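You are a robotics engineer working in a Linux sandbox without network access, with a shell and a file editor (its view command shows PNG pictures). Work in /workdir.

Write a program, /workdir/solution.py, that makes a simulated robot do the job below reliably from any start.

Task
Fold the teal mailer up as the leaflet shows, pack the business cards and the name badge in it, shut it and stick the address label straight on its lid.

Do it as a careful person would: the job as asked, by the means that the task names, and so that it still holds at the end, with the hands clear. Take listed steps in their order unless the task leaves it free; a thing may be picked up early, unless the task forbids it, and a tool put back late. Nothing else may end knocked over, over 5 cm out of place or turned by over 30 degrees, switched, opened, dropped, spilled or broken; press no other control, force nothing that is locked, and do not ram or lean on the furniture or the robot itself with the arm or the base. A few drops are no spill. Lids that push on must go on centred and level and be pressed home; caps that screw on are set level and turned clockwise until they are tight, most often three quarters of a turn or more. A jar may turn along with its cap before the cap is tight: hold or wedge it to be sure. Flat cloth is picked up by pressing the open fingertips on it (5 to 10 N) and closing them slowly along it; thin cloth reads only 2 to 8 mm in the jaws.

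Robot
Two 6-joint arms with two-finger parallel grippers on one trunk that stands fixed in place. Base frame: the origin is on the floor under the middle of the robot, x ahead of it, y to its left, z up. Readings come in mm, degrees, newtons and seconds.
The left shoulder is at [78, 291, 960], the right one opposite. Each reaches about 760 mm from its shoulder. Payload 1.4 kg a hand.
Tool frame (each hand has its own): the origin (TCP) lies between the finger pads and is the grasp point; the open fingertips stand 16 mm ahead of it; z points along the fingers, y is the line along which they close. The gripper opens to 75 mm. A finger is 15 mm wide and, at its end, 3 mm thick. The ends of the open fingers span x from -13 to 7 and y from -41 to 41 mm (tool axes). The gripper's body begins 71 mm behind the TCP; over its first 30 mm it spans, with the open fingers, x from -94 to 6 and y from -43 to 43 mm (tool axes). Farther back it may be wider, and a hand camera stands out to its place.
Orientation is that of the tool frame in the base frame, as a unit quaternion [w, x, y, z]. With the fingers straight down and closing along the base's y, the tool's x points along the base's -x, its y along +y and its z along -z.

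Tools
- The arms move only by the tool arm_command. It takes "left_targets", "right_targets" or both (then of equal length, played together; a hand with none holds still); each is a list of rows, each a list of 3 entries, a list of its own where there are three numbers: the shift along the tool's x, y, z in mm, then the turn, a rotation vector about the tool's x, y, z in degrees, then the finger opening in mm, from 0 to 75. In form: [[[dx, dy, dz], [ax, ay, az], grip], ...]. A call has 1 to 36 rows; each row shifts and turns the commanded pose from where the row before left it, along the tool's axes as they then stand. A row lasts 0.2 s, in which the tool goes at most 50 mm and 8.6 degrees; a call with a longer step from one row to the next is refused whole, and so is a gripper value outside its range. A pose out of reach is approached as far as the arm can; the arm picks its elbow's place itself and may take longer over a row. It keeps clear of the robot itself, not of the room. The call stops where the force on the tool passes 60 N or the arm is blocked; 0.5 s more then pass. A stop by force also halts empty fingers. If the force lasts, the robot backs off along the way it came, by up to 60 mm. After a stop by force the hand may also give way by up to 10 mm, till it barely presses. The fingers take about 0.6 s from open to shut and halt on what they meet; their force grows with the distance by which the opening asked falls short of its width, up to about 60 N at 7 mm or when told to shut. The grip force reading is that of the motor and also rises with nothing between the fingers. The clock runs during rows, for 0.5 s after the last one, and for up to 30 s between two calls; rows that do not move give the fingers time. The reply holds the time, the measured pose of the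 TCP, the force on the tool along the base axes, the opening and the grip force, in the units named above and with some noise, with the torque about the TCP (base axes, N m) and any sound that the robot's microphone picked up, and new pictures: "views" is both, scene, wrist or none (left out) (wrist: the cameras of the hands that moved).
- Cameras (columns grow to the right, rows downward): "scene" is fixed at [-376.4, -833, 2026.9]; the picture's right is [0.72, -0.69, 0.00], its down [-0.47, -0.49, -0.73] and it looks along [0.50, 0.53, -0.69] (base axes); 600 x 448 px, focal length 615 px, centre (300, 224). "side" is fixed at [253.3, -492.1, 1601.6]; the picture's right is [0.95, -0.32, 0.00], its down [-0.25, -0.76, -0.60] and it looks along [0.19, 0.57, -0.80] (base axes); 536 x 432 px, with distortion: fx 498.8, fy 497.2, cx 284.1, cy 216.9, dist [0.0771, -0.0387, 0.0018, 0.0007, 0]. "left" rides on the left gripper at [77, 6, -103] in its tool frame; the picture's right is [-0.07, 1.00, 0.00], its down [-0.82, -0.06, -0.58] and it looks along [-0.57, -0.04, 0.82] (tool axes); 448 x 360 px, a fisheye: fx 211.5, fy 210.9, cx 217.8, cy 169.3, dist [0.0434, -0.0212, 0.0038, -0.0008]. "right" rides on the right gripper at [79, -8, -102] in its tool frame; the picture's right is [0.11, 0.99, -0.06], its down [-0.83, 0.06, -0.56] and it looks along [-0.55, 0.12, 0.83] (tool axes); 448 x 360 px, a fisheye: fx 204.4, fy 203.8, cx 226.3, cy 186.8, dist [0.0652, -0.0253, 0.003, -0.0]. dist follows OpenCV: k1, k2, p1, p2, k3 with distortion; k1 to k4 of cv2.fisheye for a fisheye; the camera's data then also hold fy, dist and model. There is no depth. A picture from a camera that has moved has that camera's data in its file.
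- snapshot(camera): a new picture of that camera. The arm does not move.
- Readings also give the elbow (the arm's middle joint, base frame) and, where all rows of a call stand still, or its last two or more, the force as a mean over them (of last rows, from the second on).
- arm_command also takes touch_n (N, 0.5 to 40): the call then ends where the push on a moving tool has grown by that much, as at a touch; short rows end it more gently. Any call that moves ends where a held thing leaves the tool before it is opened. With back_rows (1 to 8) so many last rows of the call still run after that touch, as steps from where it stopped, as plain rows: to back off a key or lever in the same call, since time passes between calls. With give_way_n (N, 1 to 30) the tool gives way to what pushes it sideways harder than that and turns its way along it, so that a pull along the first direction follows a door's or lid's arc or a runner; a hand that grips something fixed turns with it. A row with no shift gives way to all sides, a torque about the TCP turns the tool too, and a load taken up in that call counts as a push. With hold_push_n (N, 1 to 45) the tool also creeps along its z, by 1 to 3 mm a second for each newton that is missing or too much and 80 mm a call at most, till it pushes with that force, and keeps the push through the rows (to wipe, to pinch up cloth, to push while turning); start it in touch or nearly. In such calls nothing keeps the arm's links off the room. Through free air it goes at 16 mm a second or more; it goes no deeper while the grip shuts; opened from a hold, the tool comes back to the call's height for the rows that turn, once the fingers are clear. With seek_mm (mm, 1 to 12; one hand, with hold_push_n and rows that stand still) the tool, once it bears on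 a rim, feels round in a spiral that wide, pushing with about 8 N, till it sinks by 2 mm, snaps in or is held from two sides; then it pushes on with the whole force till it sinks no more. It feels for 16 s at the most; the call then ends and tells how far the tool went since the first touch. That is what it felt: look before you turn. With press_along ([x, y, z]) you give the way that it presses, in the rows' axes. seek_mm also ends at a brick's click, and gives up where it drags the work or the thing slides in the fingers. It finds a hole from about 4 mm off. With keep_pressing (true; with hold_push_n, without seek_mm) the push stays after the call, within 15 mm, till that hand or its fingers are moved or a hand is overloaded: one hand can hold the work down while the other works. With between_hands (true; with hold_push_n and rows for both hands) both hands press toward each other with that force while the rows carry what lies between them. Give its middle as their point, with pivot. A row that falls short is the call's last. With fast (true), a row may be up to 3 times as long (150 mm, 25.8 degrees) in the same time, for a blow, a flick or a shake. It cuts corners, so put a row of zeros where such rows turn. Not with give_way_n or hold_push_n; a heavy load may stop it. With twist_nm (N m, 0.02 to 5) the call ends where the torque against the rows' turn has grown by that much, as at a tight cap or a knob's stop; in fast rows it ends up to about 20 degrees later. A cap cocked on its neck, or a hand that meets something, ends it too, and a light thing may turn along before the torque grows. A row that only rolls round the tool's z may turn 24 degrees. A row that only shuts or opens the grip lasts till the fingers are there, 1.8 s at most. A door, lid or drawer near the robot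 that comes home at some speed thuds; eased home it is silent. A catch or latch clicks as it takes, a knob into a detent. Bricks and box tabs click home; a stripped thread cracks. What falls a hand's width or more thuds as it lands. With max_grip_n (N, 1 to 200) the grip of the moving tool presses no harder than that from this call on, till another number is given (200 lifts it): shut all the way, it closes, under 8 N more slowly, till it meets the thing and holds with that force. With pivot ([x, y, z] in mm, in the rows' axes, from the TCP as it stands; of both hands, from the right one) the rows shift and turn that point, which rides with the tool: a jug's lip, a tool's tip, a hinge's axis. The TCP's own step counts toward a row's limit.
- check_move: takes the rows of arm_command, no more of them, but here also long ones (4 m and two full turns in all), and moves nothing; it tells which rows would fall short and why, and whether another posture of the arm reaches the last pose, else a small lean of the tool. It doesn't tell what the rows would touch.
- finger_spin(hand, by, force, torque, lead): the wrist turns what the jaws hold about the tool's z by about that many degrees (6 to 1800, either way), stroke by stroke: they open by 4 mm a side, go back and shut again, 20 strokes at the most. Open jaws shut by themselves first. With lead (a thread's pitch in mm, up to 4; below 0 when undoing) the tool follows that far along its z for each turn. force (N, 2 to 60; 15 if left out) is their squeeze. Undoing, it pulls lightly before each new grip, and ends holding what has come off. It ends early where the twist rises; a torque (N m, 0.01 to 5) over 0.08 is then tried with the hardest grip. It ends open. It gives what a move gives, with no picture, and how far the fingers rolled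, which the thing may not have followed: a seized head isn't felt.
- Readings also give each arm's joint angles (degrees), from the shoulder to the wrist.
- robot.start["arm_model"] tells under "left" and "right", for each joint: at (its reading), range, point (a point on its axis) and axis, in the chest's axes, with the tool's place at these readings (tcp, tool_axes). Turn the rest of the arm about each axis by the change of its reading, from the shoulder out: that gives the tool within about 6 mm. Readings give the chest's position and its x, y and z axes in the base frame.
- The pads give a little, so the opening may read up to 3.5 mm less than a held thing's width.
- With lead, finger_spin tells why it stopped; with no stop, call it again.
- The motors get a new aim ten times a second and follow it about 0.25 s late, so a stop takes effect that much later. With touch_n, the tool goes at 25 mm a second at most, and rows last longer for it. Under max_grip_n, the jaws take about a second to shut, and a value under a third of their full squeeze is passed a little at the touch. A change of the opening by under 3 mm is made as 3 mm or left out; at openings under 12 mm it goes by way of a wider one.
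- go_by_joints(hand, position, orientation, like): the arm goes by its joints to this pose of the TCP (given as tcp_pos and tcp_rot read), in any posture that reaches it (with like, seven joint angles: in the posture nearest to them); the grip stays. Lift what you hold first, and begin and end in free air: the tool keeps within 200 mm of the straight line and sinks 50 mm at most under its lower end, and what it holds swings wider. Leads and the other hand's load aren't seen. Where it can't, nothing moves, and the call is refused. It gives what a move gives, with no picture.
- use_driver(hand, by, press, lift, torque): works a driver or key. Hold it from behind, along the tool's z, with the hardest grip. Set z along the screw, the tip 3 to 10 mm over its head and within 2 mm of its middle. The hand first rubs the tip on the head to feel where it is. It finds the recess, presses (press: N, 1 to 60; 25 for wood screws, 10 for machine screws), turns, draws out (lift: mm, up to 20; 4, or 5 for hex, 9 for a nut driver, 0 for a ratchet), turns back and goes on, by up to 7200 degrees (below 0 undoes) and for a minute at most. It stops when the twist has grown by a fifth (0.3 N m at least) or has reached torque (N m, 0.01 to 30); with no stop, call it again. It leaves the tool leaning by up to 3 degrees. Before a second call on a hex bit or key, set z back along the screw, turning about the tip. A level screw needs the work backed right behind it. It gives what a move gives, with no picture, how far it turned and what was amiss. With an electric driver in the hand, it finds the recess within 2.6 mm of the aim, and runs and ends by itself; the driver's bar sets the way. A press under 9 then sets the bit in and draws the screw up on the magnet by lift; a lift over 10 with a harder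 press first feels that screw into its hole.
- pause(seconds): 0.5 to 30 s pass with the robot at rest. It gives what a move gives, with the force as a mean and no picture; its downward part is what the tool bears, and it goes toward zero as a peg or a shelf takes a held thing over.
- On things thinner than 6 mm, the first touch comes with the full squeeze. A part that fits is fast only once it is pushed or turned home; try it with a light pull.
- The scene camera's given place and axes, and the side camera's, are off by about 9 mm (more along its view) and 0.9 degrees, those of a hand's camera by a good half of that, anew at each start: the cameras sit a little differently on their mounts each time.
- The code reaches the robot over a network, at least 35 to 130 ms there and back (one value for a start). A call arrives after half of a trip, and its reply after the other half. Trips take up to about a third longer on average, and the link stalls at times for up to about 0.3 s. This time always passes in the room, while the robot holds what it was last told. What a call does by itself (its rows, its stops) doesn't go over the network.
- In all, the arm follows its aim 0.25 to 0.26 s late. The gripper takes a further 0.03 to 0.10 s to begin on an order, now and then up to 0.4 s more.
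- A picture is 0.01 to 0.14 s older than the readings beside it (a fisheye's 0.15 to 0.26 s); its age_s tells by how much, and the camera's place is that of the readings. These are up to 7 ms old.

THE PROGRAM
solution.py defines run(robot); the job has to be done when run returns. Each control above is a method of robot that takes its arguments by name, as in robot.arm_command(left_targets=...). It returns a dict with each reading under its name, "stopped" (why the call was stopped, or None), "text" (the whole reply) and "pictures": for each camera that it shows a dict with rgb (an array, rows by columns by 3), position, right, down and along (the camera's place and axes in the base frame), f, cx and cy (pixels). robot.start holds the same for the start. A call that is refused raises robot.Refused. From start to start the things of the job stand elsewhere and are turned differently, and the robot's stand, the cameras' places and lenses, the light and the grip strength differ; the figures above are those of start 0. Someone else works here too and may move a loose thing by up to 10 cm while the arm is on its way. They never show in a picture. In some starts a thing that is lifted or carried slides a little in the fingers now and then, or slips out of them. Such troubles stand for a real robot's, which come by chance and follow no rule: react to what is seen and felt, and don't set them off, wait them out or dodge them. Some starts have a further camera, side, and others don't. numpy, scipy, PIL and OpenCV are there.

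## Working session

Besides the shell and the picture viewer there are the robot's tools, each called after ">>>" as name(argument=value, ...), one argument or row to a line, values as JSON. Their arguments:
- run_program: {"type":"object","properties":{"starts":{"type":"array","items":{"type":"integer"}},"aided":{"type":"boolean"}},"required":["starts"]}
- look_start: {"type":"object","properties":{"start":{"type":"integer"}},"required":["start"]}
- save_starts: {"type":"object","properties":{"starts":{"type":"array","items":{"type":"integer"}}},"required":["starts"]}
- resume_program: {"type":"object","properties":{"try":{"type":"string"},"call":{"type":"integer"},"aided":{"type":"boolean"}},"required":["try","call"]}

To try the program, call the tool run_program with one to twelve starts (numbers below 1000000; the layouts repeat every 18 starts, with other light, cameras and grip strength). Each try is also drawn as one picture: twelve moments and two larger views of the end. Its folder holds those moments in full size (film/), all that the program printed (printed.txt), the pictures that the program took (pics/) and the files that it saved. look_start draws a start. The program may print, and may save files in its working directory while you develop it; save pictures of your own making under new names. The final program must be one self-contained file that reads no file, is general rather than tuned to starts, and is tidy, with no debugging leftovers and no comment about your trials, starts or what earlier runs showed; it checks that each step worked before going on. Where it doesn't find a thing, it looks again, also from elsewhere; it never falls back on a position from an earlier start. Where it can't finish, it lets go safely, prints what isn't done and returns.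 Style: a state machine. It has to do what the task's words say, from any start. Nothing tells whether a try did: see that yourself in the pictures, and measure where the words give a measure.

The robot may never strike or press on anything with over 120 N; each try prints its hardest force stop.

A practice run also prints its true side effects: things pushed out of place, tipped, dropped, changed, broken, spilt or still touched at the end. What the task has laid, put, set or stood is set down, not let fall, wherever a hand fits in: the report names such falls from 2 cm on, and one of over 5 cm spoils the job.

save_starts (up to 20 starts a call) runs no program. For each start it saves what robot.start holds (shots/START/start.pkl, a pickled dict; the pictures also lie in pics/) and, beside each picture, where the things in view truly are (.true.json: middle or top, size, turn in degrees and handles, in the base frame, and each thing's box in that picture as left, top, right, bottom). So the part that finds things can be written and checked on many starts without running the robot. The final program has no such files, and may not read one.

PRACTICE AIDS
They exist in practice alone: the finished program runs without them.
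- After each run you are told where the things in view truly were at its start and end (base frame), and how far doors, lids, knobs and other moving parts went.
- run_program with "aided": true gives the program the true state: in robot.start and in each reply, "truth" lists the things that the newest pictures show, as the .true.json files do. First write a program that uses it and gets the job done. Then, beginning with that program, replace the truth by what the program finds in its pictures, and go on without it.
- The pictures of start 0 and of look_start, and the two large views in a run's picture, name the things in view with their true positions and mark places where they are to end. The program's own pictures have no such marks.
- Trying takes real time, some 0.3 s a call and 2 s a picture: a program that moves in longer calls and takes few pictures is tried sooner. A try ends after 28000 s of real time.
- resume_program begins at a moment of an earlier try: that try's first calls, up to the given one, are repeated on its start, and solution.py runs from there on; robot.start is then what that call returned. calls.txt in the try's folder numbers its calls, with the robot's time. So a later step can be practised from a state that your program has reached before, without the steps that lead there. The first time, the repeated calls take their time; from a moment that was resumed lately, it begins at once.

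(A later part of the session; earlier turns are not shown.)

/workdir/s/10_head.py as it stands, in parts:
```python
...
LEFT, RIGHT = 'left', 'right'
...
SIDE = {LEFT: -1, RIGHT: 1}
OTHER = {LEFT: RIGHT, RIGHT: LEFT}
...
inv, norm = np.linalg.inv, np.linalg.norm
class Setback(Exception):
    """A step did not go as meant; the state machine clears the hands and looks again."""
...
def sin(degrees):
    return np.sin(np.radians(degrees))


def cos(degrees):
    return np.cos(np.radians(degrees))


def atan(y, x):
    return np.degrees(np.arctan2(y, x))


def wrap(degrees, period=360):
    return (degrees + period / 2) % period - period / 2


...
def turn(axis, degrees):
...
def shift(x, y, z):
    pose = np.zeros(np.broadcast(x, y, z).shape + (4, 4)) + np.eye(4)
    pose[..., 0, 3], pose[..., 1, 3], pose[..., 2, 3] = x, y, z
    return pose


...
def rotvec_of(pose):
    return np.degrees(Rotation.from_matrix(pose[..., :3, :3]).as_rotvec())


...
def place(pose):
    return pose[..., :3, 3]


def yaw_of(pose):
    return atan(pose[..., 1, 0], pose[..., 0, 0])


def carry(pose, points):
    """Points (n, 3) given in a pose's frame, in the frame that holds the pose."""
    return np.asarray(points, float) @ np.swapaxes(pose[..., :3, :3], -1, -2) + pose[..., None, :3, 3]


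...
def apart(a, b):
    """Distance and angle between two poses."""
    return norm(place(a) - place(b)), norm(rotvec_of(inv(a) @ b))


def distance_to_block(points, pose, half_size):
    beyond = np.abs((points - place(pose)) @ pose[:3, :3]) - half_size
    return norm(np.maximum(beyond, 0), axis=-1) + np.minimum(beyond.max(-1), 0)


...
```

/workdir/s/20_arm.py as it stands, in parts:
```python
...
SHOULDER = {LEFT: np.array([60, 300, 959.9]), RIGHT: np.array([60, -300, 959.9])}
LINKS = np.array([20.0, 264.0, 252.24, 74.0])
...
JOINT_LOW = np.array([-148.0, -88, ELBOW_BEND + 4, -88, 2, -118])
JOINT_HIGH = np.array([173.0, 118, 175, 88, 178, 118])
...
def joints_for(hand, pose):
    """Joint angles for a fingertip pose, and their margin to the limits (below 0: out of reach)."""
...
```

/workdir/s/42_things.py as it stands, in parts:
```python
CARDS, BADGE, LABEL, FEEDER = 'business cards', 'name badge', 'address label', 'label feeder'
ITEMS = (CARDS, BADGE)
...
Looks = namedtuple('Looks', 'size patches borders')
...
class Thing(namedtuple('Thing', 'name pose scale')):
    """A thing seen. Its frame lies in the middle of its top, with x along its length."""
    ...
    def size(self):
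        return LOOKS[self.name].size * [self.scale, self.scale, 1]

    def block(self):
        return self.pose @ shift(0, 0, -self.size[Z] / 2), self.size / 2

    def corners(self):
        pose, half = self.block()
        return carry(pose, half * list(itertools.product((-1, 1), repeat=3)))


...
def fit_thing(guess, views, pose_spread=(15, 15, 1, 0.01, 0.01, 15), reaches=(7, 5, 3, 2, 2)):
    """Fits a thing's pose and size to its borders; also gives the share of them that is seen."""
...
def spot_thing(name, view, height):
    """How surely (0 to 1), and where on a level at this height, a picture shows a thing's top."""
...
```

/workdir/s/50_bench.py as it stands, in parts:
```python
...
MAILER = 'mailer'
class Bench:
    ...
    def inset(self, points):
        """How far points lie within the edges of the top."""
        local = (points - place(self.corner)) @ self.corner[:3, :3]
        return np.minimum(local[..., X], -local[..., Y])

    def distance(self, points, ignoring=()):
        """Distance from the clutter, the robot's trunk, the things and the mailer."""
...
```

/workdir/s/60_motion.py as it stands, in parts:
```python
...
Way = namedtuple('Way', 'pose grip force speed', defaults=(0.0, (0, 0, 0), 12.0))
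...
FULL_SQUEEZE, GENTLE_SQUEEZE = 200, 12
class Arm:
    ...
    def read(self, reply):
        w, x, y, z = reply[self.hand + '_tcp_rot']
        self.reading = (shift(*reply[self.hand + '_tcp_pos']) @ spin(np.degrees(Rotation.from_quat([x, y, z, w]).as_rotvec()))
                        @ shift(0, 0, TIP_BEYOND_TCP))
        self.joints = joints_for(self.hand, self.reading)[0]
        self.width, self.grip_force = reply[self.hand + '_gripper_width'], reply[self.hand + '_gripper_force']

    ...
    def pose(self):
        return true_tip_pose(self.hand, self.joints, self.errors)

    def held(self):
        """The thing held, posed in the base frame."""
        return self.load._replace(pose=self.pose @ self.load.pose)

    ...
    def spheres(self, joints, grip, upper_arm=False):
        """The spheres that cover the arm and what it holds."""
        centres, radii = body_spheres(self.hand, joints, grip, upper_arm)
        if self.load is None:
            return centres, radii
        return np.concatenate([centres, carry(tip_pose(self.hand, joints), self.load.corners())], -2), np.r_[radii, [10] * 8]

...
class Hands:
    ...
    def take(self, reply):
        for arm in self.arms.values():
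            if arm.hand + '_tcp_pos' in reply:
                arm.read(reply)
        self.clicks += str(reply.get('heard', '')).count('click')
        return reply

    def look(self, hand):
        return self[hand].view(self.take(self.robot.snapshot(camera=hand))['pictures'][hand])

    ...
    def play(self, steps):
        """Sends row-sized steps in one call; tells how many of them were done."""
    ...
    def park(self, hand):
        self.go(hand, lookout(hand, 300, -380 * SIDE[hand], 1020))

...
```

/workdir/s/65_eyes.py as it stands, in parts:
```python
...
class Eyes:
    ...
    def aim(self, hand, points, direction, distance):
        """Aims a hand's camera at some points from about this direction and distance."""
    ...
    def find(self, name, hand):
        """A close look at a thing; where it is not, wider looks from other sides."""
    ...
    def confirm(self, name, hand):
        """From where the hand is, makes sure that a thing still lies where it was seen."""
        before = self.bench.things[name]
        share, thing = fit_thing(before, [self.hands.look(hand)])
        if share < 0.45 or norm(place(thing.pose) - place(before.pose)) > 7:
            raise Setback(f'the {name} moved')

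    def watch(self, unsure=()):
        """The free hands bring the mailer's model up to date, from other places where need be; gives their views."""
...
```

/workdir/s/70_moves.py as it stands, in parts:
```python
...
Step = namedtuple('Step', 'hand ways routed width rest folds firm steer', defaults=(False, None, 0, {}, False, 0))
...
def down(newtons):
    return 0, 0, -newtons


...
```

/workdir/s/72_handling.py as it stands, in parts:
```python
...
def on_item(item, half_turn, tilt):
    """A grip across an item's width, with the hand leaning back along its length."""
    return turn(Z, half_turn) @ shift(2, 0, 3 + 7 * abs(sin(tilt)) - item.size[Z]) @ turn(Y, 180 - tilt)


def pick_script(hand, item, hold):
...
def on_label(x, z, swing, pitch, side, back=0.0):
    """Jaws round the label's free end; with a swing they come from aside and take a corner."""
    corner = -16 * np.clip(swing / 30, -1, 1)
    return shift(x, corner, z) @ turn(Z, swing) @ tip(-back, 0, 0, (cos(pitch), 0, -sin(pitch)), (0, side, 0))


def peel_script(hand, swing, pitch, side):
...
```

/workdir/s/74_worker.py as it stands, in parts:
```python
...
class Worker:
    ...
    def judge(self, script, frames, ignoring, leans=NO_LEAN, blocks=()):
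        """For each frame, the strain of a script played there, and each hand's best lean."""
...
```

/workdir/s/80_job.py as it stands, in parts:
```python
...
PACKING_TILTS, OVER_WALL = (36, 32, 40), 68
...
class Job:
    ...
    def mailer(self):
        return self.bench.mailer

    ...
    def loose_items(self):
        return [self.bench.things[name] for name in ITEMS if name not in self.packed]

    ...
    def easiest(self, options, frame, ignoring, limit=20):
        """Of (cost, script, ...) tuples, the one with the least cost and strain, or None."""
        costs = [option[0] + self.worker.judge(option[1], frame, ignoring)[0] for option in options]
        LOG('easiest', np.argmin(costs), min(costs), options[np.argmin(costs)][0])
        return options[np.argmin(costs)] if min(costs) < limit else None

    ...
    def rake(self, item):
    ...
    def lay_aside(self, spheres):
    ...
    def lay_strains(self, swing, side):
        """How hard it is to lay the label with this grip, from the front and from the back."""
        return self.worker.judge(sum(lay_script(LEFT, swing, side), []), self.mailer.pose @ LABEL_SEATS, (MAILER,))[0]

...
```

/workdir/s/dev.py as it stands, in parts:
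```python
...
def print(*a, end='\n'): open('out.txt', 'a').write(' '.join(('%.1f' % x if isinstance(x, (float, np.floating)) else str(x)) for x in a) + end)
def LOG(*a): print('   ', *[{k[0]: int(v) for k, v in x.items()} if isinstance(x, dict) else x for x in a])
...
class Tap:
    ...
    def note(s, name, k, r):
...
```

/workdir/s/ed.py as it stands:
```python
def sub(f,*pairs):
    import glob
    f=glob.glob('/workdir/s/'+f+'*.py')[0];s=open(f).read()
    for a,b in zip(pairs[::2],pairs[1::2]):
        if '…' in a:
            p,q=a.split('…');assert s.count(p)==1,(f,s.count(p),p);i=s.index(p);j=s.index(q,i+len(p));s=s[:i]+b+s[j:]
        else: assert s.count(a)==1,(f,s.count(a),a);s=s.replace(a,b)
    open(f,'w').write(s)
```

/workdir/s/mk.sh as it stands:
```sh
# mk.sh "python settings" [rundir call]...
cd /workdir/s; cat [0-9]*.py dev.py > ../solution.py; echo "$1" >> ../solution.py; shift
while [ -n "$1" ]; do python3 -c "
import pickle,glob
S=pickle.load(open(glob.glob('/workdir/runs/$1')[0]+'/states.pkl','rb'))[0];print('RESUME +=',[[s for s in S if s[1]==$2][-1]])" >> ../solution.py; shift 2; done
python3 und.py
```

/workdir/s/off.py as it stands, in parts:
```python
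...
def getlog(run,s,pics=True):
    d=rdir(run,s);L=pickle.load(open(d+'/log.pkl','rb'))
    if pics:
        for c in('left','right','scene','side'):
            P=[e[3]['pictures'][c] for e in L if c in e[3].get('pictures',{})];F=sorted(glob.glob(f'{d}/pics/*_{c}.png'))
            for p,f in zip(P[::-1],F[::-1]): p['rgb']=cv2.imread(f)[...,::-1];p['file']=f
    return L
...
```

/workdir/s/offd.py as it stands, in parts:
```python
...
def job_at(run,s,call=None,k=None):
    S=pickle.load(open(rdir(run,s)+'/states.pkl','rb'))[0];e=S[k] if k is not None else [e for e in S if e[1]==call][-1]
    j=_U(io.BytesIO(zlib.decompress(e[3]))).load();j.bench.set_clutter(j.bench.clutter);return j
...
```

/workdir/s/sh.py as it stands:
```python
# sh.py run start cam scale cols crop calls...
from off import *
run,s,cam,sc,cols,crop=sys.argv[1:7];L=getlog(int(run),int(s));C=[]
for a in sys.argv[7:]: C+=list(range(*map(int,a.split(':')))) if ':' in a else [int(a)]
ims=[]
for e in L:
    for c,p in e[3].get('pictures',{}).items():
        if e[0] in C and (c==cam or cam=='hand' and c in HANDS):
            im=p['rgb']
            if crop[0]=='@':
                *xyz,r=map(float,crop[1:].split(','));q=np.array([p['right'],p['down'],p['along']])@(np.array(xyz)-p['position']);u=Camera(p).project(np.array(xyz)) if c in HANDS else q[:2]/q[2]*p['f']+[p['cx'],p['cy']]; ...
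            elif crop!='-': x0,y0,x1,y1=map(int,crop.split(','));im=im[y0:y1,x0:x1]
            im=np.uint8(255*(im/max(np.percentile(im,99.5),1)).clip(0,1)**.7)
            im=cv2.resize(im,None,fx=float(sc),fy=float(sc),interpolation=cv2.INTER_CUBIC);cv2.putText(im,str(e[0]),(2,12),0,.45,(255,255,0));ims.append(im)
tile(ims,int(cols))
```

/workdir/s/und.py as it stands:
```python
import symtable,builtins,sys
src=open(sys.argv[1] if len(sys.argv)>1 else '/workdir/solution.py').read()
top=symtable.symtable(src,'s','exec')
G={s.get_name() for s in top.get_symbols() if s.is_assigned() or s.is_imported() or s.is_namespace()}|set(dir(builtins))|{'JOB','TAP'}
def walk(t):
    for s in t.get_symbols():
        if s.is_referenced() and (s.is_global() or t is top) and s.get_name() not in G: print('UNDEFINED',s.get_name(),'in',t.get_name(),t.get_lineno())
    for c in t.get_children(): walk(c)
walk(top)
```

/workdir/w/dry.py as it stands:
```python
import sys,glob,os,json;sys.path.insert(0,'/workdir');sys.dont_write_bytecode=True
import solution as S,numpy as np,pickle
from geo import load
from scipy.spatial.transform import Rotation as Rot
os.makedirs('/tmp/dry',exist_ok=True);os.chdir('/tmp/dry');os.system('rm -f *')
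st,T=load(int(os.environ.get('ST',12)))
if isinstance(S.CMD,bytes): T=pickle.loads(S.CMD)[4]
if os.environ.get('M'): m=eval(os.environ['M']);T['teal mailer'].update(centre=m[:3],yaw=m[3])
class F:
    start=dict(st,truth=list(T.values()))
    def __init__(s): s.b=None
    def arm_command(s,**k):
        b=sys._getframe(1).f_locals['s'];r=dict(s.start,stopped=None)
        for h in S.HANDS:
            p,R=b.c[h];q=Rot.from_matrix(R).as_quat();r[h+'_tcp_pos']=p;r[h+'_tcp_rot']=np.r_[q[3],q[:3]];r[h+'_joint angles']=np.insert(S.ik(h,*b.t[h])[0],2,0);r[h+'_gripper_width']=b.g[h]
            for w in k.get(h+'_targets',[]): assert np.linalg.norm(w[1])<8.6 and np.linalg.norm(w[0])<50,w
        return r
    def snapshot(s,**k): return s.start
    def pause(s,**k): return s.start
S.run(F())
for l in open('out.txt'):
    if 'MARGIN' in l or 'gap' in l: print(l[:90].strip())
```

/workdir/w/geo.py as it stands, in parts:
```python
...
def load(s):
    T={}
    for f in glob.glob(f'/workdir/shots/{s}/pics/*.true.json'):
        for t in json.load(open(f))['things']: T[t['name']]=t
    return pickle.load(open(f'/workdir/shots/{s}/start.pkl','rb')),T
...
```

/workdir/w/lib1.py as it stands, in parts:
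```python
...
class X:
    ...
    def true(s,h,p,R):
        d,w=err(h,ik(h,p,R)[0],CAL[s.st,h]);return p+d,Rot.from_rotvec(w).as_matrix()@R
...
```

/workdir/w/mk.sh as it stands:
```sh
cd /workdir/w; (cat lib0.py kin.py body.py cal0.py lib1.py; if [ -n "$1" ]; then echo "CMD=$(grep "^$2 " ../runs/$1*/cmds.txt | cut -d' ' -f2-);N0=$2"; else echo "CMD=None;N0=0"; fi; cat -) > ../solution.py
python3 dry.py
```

```bash
cd /workdir/s && cat > /tmp/e.py <<'EOF'
from ed import sub
sub('20', "    cosine = (span ** 2 - LINKS[1]", "    cosine = (np.minimum(span, LONGEST_SPAN) ** 2 - LINKS[1]",
"    margin = np.minimum(joints - JOINT_LOW, JOINT_HIGH - joints).min(-1)\n    return joints, margin - np.maximum(span - LINKS[1] - LINKS[2], 0)",
"    return joints, np.minimum(np.minimum(joints - JOINT_LOW, JOINT_HIGH - joints).min(-1), LONGEST_SPAN - span)",
"ELBOW_BEND = 13.76\n", "ELBOW_BEND = 13.76\nLONGEST_SPAN = 513.0        # of upper arm and forearm: any straighter, and the elbow may flip\n")
EOF
PYTHONPATH=. python3 /tmp/e.py; cat 42_things.py | sed -n '1,200p'; ls ../shots | tr '\n' ' '; python3 - <<'EOF'
exec(open('offd.py').read())
import json
j=job_at(98,10,146);it=j.bench.things[BADGE];print(it.size,j.bench.things[CARDS].size)
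for psi in range(0,91,15):
    R=np.arange(200,720,10.);F=shift(60+R,-300,750+14)@turn(Z,psi)
    m=np.max([np.min([joints_for(RIGHT,F@shift(0,0,z)@on_item(it,h,t))[1] for z in (0,45)],0) for h in (0,180) for t in (20,30,10,0,38,-10,45)],0)
    print(psi,R[m>3].min(),R[m>3].max(),end=' | ')
print()
for s in range(18):
    d=[p for p in glob.glob('/workdir/shots/*') if int(p.split('/')[-1])%18==s][0];T={}
    for f in glob.glob(d+'/**/*.true.json',recursive=True):
        x=json.load(open(f));x=x if isinstance(x,list) else x.get('things',x)
        T.update({t['name']:t for t in x})
    o=[]
    for n in (CARDS,BADGE):
        c=np.array(T[n]['centre'])-SHOULDER[RIGHT];o.append('%d,%d r%d/%d'%(*T[n]['centre'][:2],norm(c[:2]),wrap(T[n]['yaw']-atan(c[1],c[0]),180)))
    print(s,*o,'d%d'%norm(np.subtract(T[CARDS]['centre'],T[BADGE]['centre'])),sep='  ',end=' | ')
EOF
```

```text
CARDS, BADGE, LABEL, FEEDER = 'business cards', 'name badge', 'address label', 'label feeder'
ITEMS = (CARDS, BADGE)
FEEDER_BEHIND_LABEL = 44.0
TINTS = {
    'blue': lambda view: (np.log(view.colour[..., 2] / view.colour[..., :2].max(-1)) - 0.08) / 0.3,
    'orange': lambda view: (np.log(view.red / view.colour[..., 1:].max(-1)) - 0.08) / 0.3,
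    'pale': lambda view: np.minimum((view.red - 0.3) / 0.25, 3 - np.ptp(np.log(view.colour), axis=-1) / 0.12),
    'light': lambda view: (view.red - 0.35) / 0.3}

# How a thing's top looks. A patch is (tint, 1 if it has the tint or 0 if not, x from, x to, y from,
# y to) and is mirrored in y. A border is (tint, 1 if the tint is inside or -1, x from, x to, y).
Looks = namedtuple('Looks', 'size patches borders')
LOOKS = {
    CARDS: Looks(np.array([90.0, 56, 18]),
                 [('blue', 1, 37, 43, -22, 22), ('pale', 1, -35, 22, -18, 18), ('blue', 0, 36, 44, 37, 47),
                  ('blue', 0, 52, 60, -25, 25), ('orange', 0, -45, 55, 20, 36)],
                 [('blue', 1, 35.3, 45, 28), ('light', 1, -45, 35.3, 28)]),
    BADGE: Looks(np.array([72.0, 36, 16]),
                 [('orange', 1, -28, 28, 15, 17), ('orange', 0, -20, 20, -5, 5), ('orange', 1, 32, 35, -12, 12),
                  ('orange', 0, -30, 30, 40, 50), ('orange', 0, 58, 66, -15, 15)],
                 [('orange', -1, -29.6, 29.6, 10.9), ('orange', 1, -36, 36, 18)]),
    LABEL: Looks(np.array([78.0, 56, 0]),
                 [('light', 1, -12, 34, -23, 23), ('light', 0, 0, 90, 35, 50), ('light', 0, 47, 92, -25, 25),
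                  ('pale', 1, -36, 36, 21, 24)],
                 [('light', 1, -39, 39, 28)]),
    FEEDER: Looks(np.array([118.0, 120, 75.5]), [], [])}


class Thing(namedtuple('Thing', 'name pose scale')):
    """A thing seen. Its frame lies in the middle of its top, with x along its length."""

    @property
    def size(self):
        return LOOKS[self.name].size * [self.scale, self.scale, 1]

    def block(self):
        return self.pose @ shift(0, 0, -self.size[Z] / 2), self.size / 2

    def corners(self):
        pose, half = self.block()
        return carry(pose, half * list(itertools.product((-1, 1), repeat=3)))


def patch_points(x0, x1, y0, y1):
    return np.array(list(itertools.product(np.linspace(x0, x1, 4), np.linspace(y0, y1, 4), [0])))


def likeness(name, view, poses):
    """From 0 to 1, how well the picture shows a thing's top at each of these poses."""
    tints = {tint: TINTS[tint](view).clip(0, 1) for tint, *_ in LOOKS[name].patches}
    shares = [1 - np.abs(sample(tints[tint], view.project(carry(poses, patch_points(*area) * [1, mirror, 1])), 0.5) - wanted).mean(-1)
              for tint, wanted, *area in LOOKS[name].patches for mirror in ((1, -1) if area[2] > 0 else (1,))]
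    return np.mean(shares, 0) * np.min(shares, 0)


def fit_thing(guess, views, pose_spread=(15, 15, 1, 0.01, 0.01, 15), reaches=(7, 5, 3, 2, 2)):
    """Fits a thing's pose and size to its borders; also gives the share of them that is seen."""
    name, state, thing = guess.name, np.zeros(7), guess
    spread = np.r_[pose_spread, 1e-3 if name == LABEL else 0.05]
    tints = [{tint: TINTS[tint](view) for tint, *_ in LOOKS[name].borders} for view in views]
    for reach in reaches:
        rows, misses, tried = [], [], 0
        for (view, images), (tint, inside, x0, x1, y) in itertools.product(zip(views, tints), LOOKS[name].borders):
            flat, outward = along_edges([(x0, -y), (x1, -y), (x1, y), (x0, y)], 4)
            points, outward = carry(thing.pose, flat * thing.scale), outward @ thing.pose[:3, :3].T
            if name == BADGE and inside > 0:
                points[((place(view.pose) - points) * outward).sum(1) > 0, Z] -= thing.size[Z]
            pixels, normals, gains = view.across(points, np.cross(thing.pose[:3, 2], outward), outward)
            steps = np.linspace(-1, 1, 21) * max(reach * np.median(norm(gains, axis=1)), 2)
            before, after = (sample(images[tint], pixels[:, None] + (steps[:, None] + d) * normals[:, None], np.nan) for d in (-0.7, 0.7))
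            fall = np.nan_to_num(inside * (before - after))
            found, miss = peaks(fall, fall, steps, 0.1)
            levers = points - place(thing.pose)
            rows.append(np.c_[gains, np.radians(np.cross(levers, gains)), (gains * (flat @ thing.pose[:3, :3].T)).sum(1)][found])
            misses.append(miss[found])
            tried += len(points)
        rows, misses = np.vstack(rows), np.concatenate(misses)
        step, _ = robust_step(rows, misses, state, spread, max(reach / 3, 0.8), 2.5)
        state += step
        thing = Thing(name, nudge(guess.pose, state), guess.scale + state[6])
    return (np.abs(misses - rows @ step) < 1.5).sum() / tried, thing


def spot_thing(name, view, height):
    """How surely (0 to 1), and where on a level at this height, a picture shows a thing's top."""
    tint, _, *area = LOOKS[name].patches[0]
    level = level_points(np.arange(200, 840, 4.0), np.arange(-720, 640, 4.0), height)
    tinted = sample(TINTS[tint](view).clip(0, 1), view.project(level))
    lone = (tinted - cv2.blur(tinted, (27, 27))) * (unit(place(view.pose) - level)[..., Z] > 0.45)
    lone = cv2.blur(lone, (max(1, int(min(area[1] - area[0], area[3] - area[2]) / 5)),) * 2).ravel()
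    anchors = level.reshape(-1, 3)[np.argsort(-lone)[:np.clip((lone > 0.35).sum(), 1, 900)]]
    poses = (shift(*anchors.T)[:, None] @ turn(Z, np.arange(0, 360, 12)) @ shift(*-patch_points(*area).mean(0))).reshape(-1, 4, 4)
    scores, finds = likeness(name, view, poses), []
    for _ in range(4):
        best = scores.argmax()
        share, thing = fit_thing(Thing(name, poses[best], 1.0), [view])
        finds.append((scores[best] * share ** 4, thing))
        scores[norm(place(poses) - place(poses[best]), axis=1) < 60] = 0
    return max(finds, key=lambda find: find[0])


0 1 10 11 12 13 14 15 16 17 2 3 4 5 6 7 8 9 900001 900002 900003 900004 900005 900006 900007 900008 900009 900010 900011 900012 900013 900014 900015 900016 900017 900018 900019 900020 [72.7 36.4 16. ] [92.2 57.4 18. ]
0 200.0 670.0 | 15 200.0 670.0 | 30 200.0 650.0 | 45 200.0 620.0 | 60 200.0 590.0 | 75 200.0 540.0 | 90 200.0 520.0 | 
0  401,-236 r346/26  709,-113 r675/72  d331 | 1  647,-264 r588/72  434,-304 r374/25  d216 | 2  495,-233 r440/-26  444,-78 r443/24  d163 | 3  444,-182 r401/87  704,-82 r679/-75  d278 | 4  620,-277 r560/49  436,-241 r380/-87  d187 | 5  471,-292 r411/-9  328,-326 r269/-17  d146 | 6  591,-393 r539/23  403,-350 r346/-77  d192 | 7  363,-247 r307/-83  630,-266 r571/54  d267 | 8  542,-74 r532/0  529,-214 r476/35  d140 | 9  576,-151 r537/3  704,-105 r672/71  d136 | 10  565,-170 r521/72  459,-226 r405/41  d119 | 11  391,-313 r331/75  592,-224 r537/19  d219 | 12  554,-256 r495/28  410,-282 r350/52  d146 | 13  621,-413 r572/25  422,-337 r363/-45  d213 | 14  660,-127 r624/37  467,-204 r418/-74  d207 | 15  537,-317 r477/-77  382,-400 r337/-88  d175 | 16  408,-388 r358/-57  514,-302 r454/82  d136 | 17  374,-532 r390/11  618,-514 r597/-57  d244 | 
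```

```bash
cd /workdir/s && python3 - <<'EOF'
exec(open('offd.py').read())
for s,a,b in ((16,556,592),(0,608,648),(12,606,634)):
    L=getlog(98,s);print(s,[(e[0],list(e[3]['pictures'])[0][0]) for e in L if a<=e[0]<=b and e[1]=='snapshot'])
EOF
python3 sh.py 98 16 hand 1 3 60,20,400,300 565 567 581 583 585 587
```

```text
16 [(556, 'l'), (559, 'l'), (565, 'l'), (569, 'l'), (571, 'r'), (581, 'r'), (583, 'r'), (585, 'r'), (587, 'r'), (589, 'r'), (591, 'r')]
0 [(608, 'l'), (611, 'l'), (617, 'l'), (621, 'l'), (623, 'r'), (634, 'r')]
12 [(606, 'l'), (609, 'l'), (615, 'l'), (619, 'l'), (621, 'r'), (634, 'r')]
```

View /workdir/w/a.png

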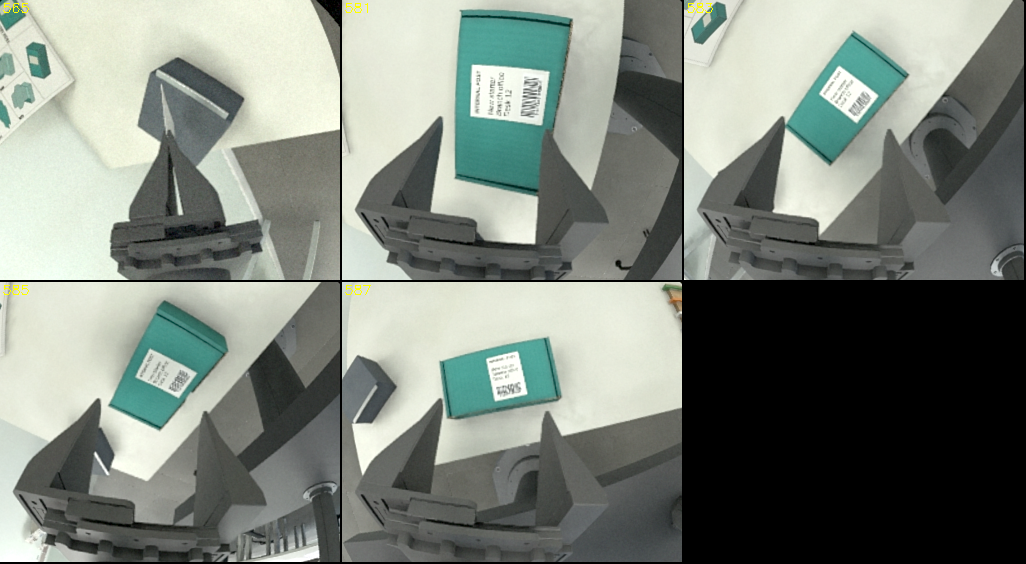

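```bash
cd /workdir/s && cat > /tmp/e.py <<'EOF'
from ed import sub
sub('42', "ITEMS = (CARDS, BADGE)\n", "ITEMS, STUCK_LABEL = (CARDS, BADGE), 'label on the lid'\n",
"    FEEDER: Looks(", """    STUCK_LABEL: Looks(np.array([78.0, 56, 0]),
                       [('light', 1, -15, 15, -23, 23), ('light', 0, -35, 35, 33, 45), ('light', 0, 43, 47, -22, 22),
                        ('light', 0, -47, -43, -22, 22), ('pale', 1, -36, 36, 21, 24)],
                       [('light', 1, -39, 39, 28)]),
    FEEDER: Looks(""", "1e-3 if name == LABEL else 0.05", "0.05 if name in ITEMS else 1e-3")
sub('65', "    def confirm(self…    def watch(", '''    def still_there(self, name, hand):
        """Whether, seen from where the hand is, a thing lies where it lay before."""
        before = self.bench.things[name]
        share, thing = fit_thing(before, [self.hands.look(hand)])
        return share > 0.45 and norm(place(thing.pose) - place(before.pose)) < 7

    def slip_of_label(self, holder):
        """How the held label has shifted and turned in the jaws, as the other hand sees it against the lid."""
        label, hand = self.hands[holder].held(), OTHER[holder]
        for stray in (0, 0.2, 0.3):
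            self.aim(hand, label.corners(), self.random.normal((0, -0.3 * SIDE[hand], 1), (stray, stray, 0)), 200)
            view = self.hands.look(hand)
            share, seen = max((fit_thing(label._replace(pose=label.pose @ shift(-27, 0, 0) @ turn(Z, yaw) @ shift(27, 0, 0)), [view], (6, 6, 3, 5, 5, 8))
                               for yaw in (0, -8, 8, -16, 16)), key=lambda fit: fit[0])
            LOG('held', share, place(inv(label.pose) @ seen.pose), rotvec_of(inv(label.pose) @ seen.pose))
            if share > 0.4:
                slip = inv(label.pose) @ seen.pose
                return shift(*place(slip)[:2], 0) @ turn(Z, yaw_of(slip))
        return np.eye(4)

''')
sub('72', "def rake_script…def on_label", '''def rake_frames(item, headings):
    """Frames beyond the item's edges in these directions from its middle, with x pointing away from it."""
    edges = np.minimum(*(item.size[:2, None] / 2 / np.maximum(np.abs([cos(headings), sin(headings)]), 0.01)))
    return item.pose @ turn(Z, headings) @ shift(edges + 8, 0, 0)


def rake_script(hand, length, tilt, roll):
    """The shut fingers bear on an item's edge from beyond it and draw it along."""
    def at(x, z, tilt):
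        return shift(x, 0, z) @ turn(Y, 180 - tilt) @ turn(Z, roll)

    after, end = min(tilt, max(tilt - 15, 15)), -length - 12
    return [Step(hand, [Way(at(-10, 35, tilt))], True),
            Step(hand, [Way(at(2, 5, tilt)), Way(at(2, -7, tilt), force=down(1.5)), Way(at(end, -8, after), force=down(1.5), speed=9),
                        Way(at(end + 5, -6, after)), Way(at(end + 5, 40, after))])]


''')
sub('80', "    def easiest(…    def put_down", '''    def grip_costs(self, item, poses, tilts):
        """The grips (half turn, tilt) with these tilts, and how hard each is with the item at each of these poses."""
        grips = list(itertools.product((0, 180), tilts))
        ignoring = (item.name, MAILER) if self.mailer['front'] < 20 else (item.name,)
        return grips, np.array([tilts.index(tilt) + self.worker.judge(pick_script(RIGHT, item, on_item(item, half_turn, tilt)), poses, ignoring)[0]
                                for half_turn, tilt in grips])

    def pick_up(self, item, tilts):
        """Picks an item up, if a grip with one of these tilts is in reach; tells whether one was."""
        grips, costs = self.grip_costs(item, item.pose, tilts)
        half_turn, tilt = grips[costs.argmin()]
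        LOG('easiest', half_turn, tilt, costs.min())
        if costs.min() > 20:
            return False
        hover, *take = pick_script(RIGHT, item, on_item(item, half_turn, tilt))
        self.worker.play([hover], item.pose)
        if not self.eyes.still_there(item.name, RIGHT):
            raise Setback(f'the {item.name} moved')
        self.hands[RIGHT].squeeze = GENTLE_SQUEEZE
        self.worker.play(take, item.pose)
        self.hands[RIGHT].load = item._replace(pose=inv(on_item(item, 0, tilt)))
        del self.bench.things[item.name]
        return True

''', "    def rake(self…    def lay_aside", '''    def best_rake(self, item):
        """The cost, script and frame of the best way to draw an item to where it can be gripped."""
        frames, options = rake_frames(item, np.arange(0, 360, 10.0)), []
        for length in (50, 100):
            paths = shift(*(-np.linspace(0.4 * length, length + 15, 5)[:, None] * frames[:, None, :3, 0]).T) @ item.pose
            outline = np.vstack([item._replace(pose=np.eye(4)).corners()[1::2], np.zeros(3)])
            points = carry(paths, outline)
            room = np.minimum(self.bench.distance(points, (item.name,)), self.bench.inset(points) - 15).min((0, 2))
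            ends = shift(*-length * frames[:, :3, 0].T) @ item.pose
            costs = (3 * np.maximum(8 - room, 0) + 0.4 * np.minimum(self.grip_costs(item, ends, CLEARING_TILTS)[1].min(0), 60)
                     + 0.1 * np.maximum(norm((place(ends) - SHOULDER[RIGHT])[:, :2], axis=1) - 480, 0))
            for tilt, roll in itertools.product(range(0, 61, 5), (0, 90, -90, 180)):
                script = rake_script(RIGHT, length, tilt, roll)
                totals = costs + self.worker.judge(script, frames, (item.name,))[0] + abs(tilt - 10) / 8
                options.append((totals.min(), script, frames[totals.argmin()]))
        return min(options, key=lambda option: option[0])

    def set_aside(self, name, spheres):
        """Lays an item where it is easy to pick up and clear of these spheres."""
        self.hands.park(LEFT)
        for _ in range(5):
            item = self.eyes.find(name, RIGHT)
            if self.pick_up(item, CLEARING_TILTS):
                self.lay_aside(spheres)
                return
            neighbours = [other.name for other in self.loose_items() if other.name != name and apart(other.pose, item.pose)[0] < 200]
            cost, script, frame = self.best_rake(item)
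            LOG('rake', cost, place(item.pose), yaw_of(frame), place(script[1].ways[-1].pose)[X])
            if cost > 25 and neighbours and self.pick_up(self.eyes.find(neighbours[0], RIGHT), CLEARING_TILTS):
                self.lay_aside(np.vstack([spheres, np.r_[place(item.pose), 150]]))
            elif cost < 90:
                self.worker.play(script, frame)
                self.eyes.note(item._replace(pose=shift(*place(self.hands[RIGHT].pose - frame)[:2], 0) @ item.pose))
        raise Setback(f'the {name} cannot be picked up')

''', "PACKING_TILTS, OVER_WALL = (36, 32, 40), 68", "CLEARING_TILTS, PACKING_TILTS, OVER_WALL = (20, 30, 10, 0, 38, -10, 45), (36, 32, 40), 68",
"        for item in self.loose_items():\n            if (distance_to_block(spheres[:, :3], *item.block()) - spheres[:, 3]).min() < 10:\n                self.set_aside(item.name, spheres)",
"        for name in [item.name for item in self.loose_items()]:\n            if (distance_to_block(spheres[:, :3], *self.bench.things[name].block()) - spheres[:, 3]).min() < 10:\n                self.set_aside(name, spheres)",
"        options = []\n        for swing…        return 'stick_label'", '''        options = []
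        for swing, side in itertools.product(range(-75, 76, 15), (1, -1)):
            cost = self.lay_strains(swing, side).min() + 0.25 * abs(swing)
            for pitch in range(30, 56, 5):
                peel = peel_script(LEFT, swing, pitch, side)
                options.append((cost + 0.4 * (pitch - 30) + self.worker.judge(peel, label.pose, (LABEL,))[0], peel, swing, side))
        _, peel, swing, side = min(options, key=lambda option: option[0])
        LOG('label', swing, side, self.lay_strains(swing, side), self.worker.judge(peel, label.pose, (LABEL,))[0])
        self.worker.play(peel, label.pose)
        if self.eyes.still_there(LABEL, LEFT):
            raise Setback('the label has stayed on the feeder')
        self.hands[LEFT].load = label._replace(pose=inv(on_label(-27, 0, swing, -LABEL_SAG, side)))
        self.label_grip, self.label_home = (swing, side), self.bench.things.pop(LABEL).pose
''', "        self.hands.look(LEFT)\n        self.eyes.watch()…        high, on", '''        self.eyes.watch()
        frame = self.mailer.pose @ seat @ inv(self.eyes.slip_of_label(LEFT))
        self.worker.play(hover + lay, frame)
        self.eyes.note(Thing(STUCK_LABEL, self.mailer.pose @ seat, 1.0))
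        self.hands[LEFT].load = None
''', "self.worker.play(leave, self.mailer.pose @ seat)", "self.worker.play(leave, frame)",
"self.eyes.find(LABEL, RIGHT).pose", "self.eyes.find(STUCK_LABEL, RIGHT).pose", "label = self.eyes.find(LABEL, RIGHT)", "label = self.eyes.find(STUCK_LABEL, RIGHT)",
"CLEARING_TILTS, PACKING", "LABEL_SAG = 6           # degrees by which it hangs from the jaws\nCLEARING_TILTS, PACKING")
EOF
PYTHONPATH=. python3 /tmp/e.py; cat > /tmp/t.py <<'EOF'
exec(open('offd.py').read())
import time
def view_at(j,L,n,h):
    e=[e for e in L if e[0]==n][0];j.hands[h].read(e[3]);j.hands[OTHER[h]].read(e[3]);return j.hands[h].view(e[3]['pictures'][h])
for s,c0,c,hv,ns in ((16,556,565,571,(581,583,585,587,589,591)),(0,608,617,623,(634,)),(12,606,615,621,(634,))):
    j=job_at(98,s,c);L=getlog(98,s);top=place(j.mailer.pose)[Z]+60
    print(s,[(round(r[0],2),int(wrap(yaw_of(r[1].pose),180))) for r in (spot_thing(STUCK_LABEL,view_at(j,L,n,RIGHT),top) for n in ns)], 'on feeder',round(fit_thing(Thing(LABEL,j.label_home,1.),[view_at(j,L,c,LEFT)])[0],2))
    v=view_at(j,L,hv,RIGHT);j.hands[LEFT].load=Thing(LABEL,inv(on_label(-27,0,j.label_grip[0],-6,j.label_grip[1])),1.)
    j.eyes.aim=lambda *a:0;j.hands.look=lambda h:v;j.eyes.slip_of_label(LEFT)
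for s,c,n,P in ((10,151,CARDS,(616,-186,87)),(10,151,CARDS,(527,-198,89)),(7,215,BADGE,None),(7,222,BADGE,(686,-261,-114)),(0,None,BADGE,None)):
    j=job_at(98,s,c,None if c else 1);it=j.bench.things[n]
    if P: it=j.eyes.note(it._replace(pose=shift(*P[:2],place(it.pose)[Z])@turn(Z,P[2])))
    t=time.time();c,sc,f=j.best_rake(it);print(s,'grip',int(j.grip_costs(it,it.pose,CLEARING_TILTS)[1].min()),'rake',int(c),int(yaw_of(f)),place(sc[1].ways[-1].pose)[X],int(np.degrees(np.arccos(-sc[0].ways[0].pose[2,2]))),'%.1fs'%(time.time()-t))
EOF
python3 /tmp/t.py; grep -n "def distance" -A16 50_bench.py | head -40
```

```text
34:    def distance(self, points, ignoring=()):
35-        """Distance from the clutter, the robot's trunk, the things and the mailer."""
36-        blocks = list(TRUNK_BLOCKS) + [thing.block() for name, thing in self.things.items() if name not in ignoring]
37-        if self.mailer and MAILER not in ignoring:
38-            blocks += self.mailer.blocks()
39-        cells = np.moveaxis(points - [GRID_X[0], GRID_Y[0], self.height], -1, 0) / CELL
40-        distance = ndimage.map_coordinates(self.distances, cells, order=1, mode='nearest')
41-        for block in blocks:
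42-            distance = np.minimum(distance, distance_to_block(points, *block))
43-        return distance
44-
45-    def above_top(self, points):
46-        return np.hypot(np.maximum(points[..., Z] - self.height, 0), np.minimum(self.inset(points), 0))
47-
48-    def clearance(self, centres, radii):
49-        return (np.minimum(self.distance(centres), self.above_top(centres)) - radii).min(-1)
50-Traceback (most recent call last):
  File "/tmp/t.py", line 7, in <module>
    print(s,[(round(r[0],2),int(wrap(yaw_of(r[1].pose),180))) for r in (spot_thing(STUCK_LABEL,view_at(j,L,n,RIGHT),top) for n in ns)], 'on feeder',round(fit_thing(Thing(LABEL,j.label_home,1.),[view_at(j,L,c,LEFT)])[0],2))
                                                                       ^^^^^^^^^^^^^^^^^^^^^^^^^^^^^^^^^^^^^^^^^^^^^^^^^^^^^^^^^^^^^^
  File "/tmp/t.py", line 7, in <genexpr>
    print(s,[(round(r[0],2),int(wrap(yaw_of(r[1].pose),180))) for r in (spot_thing(STUCK_LABEL,view_at(j,L,n,RIGHT),top) for n in ns)], 'on feeder',round(fit_thing(Thing(LABEL,j.label_home,1.),[view_at(j,L,c,LEFT)])[0],2))
                                                                                               ~~~~~~~^^^^^^^^^^^^^
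  File "/tmp/t.py", line 4, in view_at
    e=[e for e in L if e[0]==n][0];j.hands[h].read(e[3]);j.hands[OTHER[h]].read(e[3]);return j.hands[h].view(e[3]['pictures'][h])
                                   ~~~~~~~~~~~~~~~^^^^^^
  File "<string>", line 952, in read
KeyError: 'right_tcp_rot'
```

```bash
cd /workdir/s && cat >> offd.py <<'EOF'
def view_at(j,L,n,h):
    for e in L:
        if n-8<=e[0]<=n: j.hands.take(e[3]);r=e[3]
    return j.hands[h].view(r['pictures'][h])
EOF
sed -i '3,4d' /tmp/t.py; sed -i 's/^import time/import time\nLOG=print/' /tmp/t.py; python3 /tmp/t.py 2>&1 | tail -20 | cut -c1-250 | sed 's/np.float64//g'
```

```text
16 [((0.91), -6), ((0.84), -5), ((0.95), -5), ((0.94), -6), ((0.87), -6), ((0.94), -6)] on feeder 0.08
held 0.7727272727272727 [-2.4 -0.7 -2.4] [0.1 8.7 1.3]
0 [((0.97), -13)] on feeder 0.02
held 0.7272727272727273 [-2.2 -2.3 -1.1] [-0.7  1.7 -8.4]
12 [((0.96), 9)] on feeder 0.03
held 0.9545454545454546 [ 1.3  2.3 -0.3] [ 0.9 -1.6  3. ]
10 grip 117 rake 4 46 -107.0 34 1.2s
10 grip 51 rake 0 99 -57.0 10 1.2s
7 grip 6 rake 2 -21 -107.0 25 1.3s
7 grip 231 rake 7 -4 -107.0 29 1.3s
0 grip 466 rake 37 16 -107.0 45 1.1s
```

```bash
cd /workdir/s && cat > /tmp/e.py <<'EOF'
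from ed import sub
sub('80', "        frames, options = rake_frames(item, np.arange(0, 360, 10.0)), []\n", "        headings = np.arange(0, 360, 10.0)\n        frames, options = rake_frames(item, headings), []\n",
"axis=1) - 480, 0))", "axis=1) - 480, 0) + 3 * np.abs(sin(2 * headings)))")
EOF
PYTHONPATH=. python3 /tmp/e.py; sh mk.sh "VERBOSE=('fold_sides',);PATIENCE=9"; python3 dry.py 98 16 556
```

```text
take_label Traceback (most recent call last):
  File "/workdir/s/dry.py", line 25, in <module>
    j.run();print(j.hands.robot.n)
    ~~~~~^^
  File "<string>", line 2009, in run
  File "/workdir/s/dry.py", line 22, in <lambda>
    oa=Job.advance;Job.advance=lambda s:(print(s.state,end=' '),oa(s))
                                                                ~~^^^
  File "<string>", line 2015, in advance
  File "<string>", line 2371, in take_label
  File "<string>", line 1369, in still_there
  File "<string>", line 737, in fit_thing
  File "<string>", line 681, in <lambda>
AttributeError: 'NoneType' object has no attribute 'red'
```

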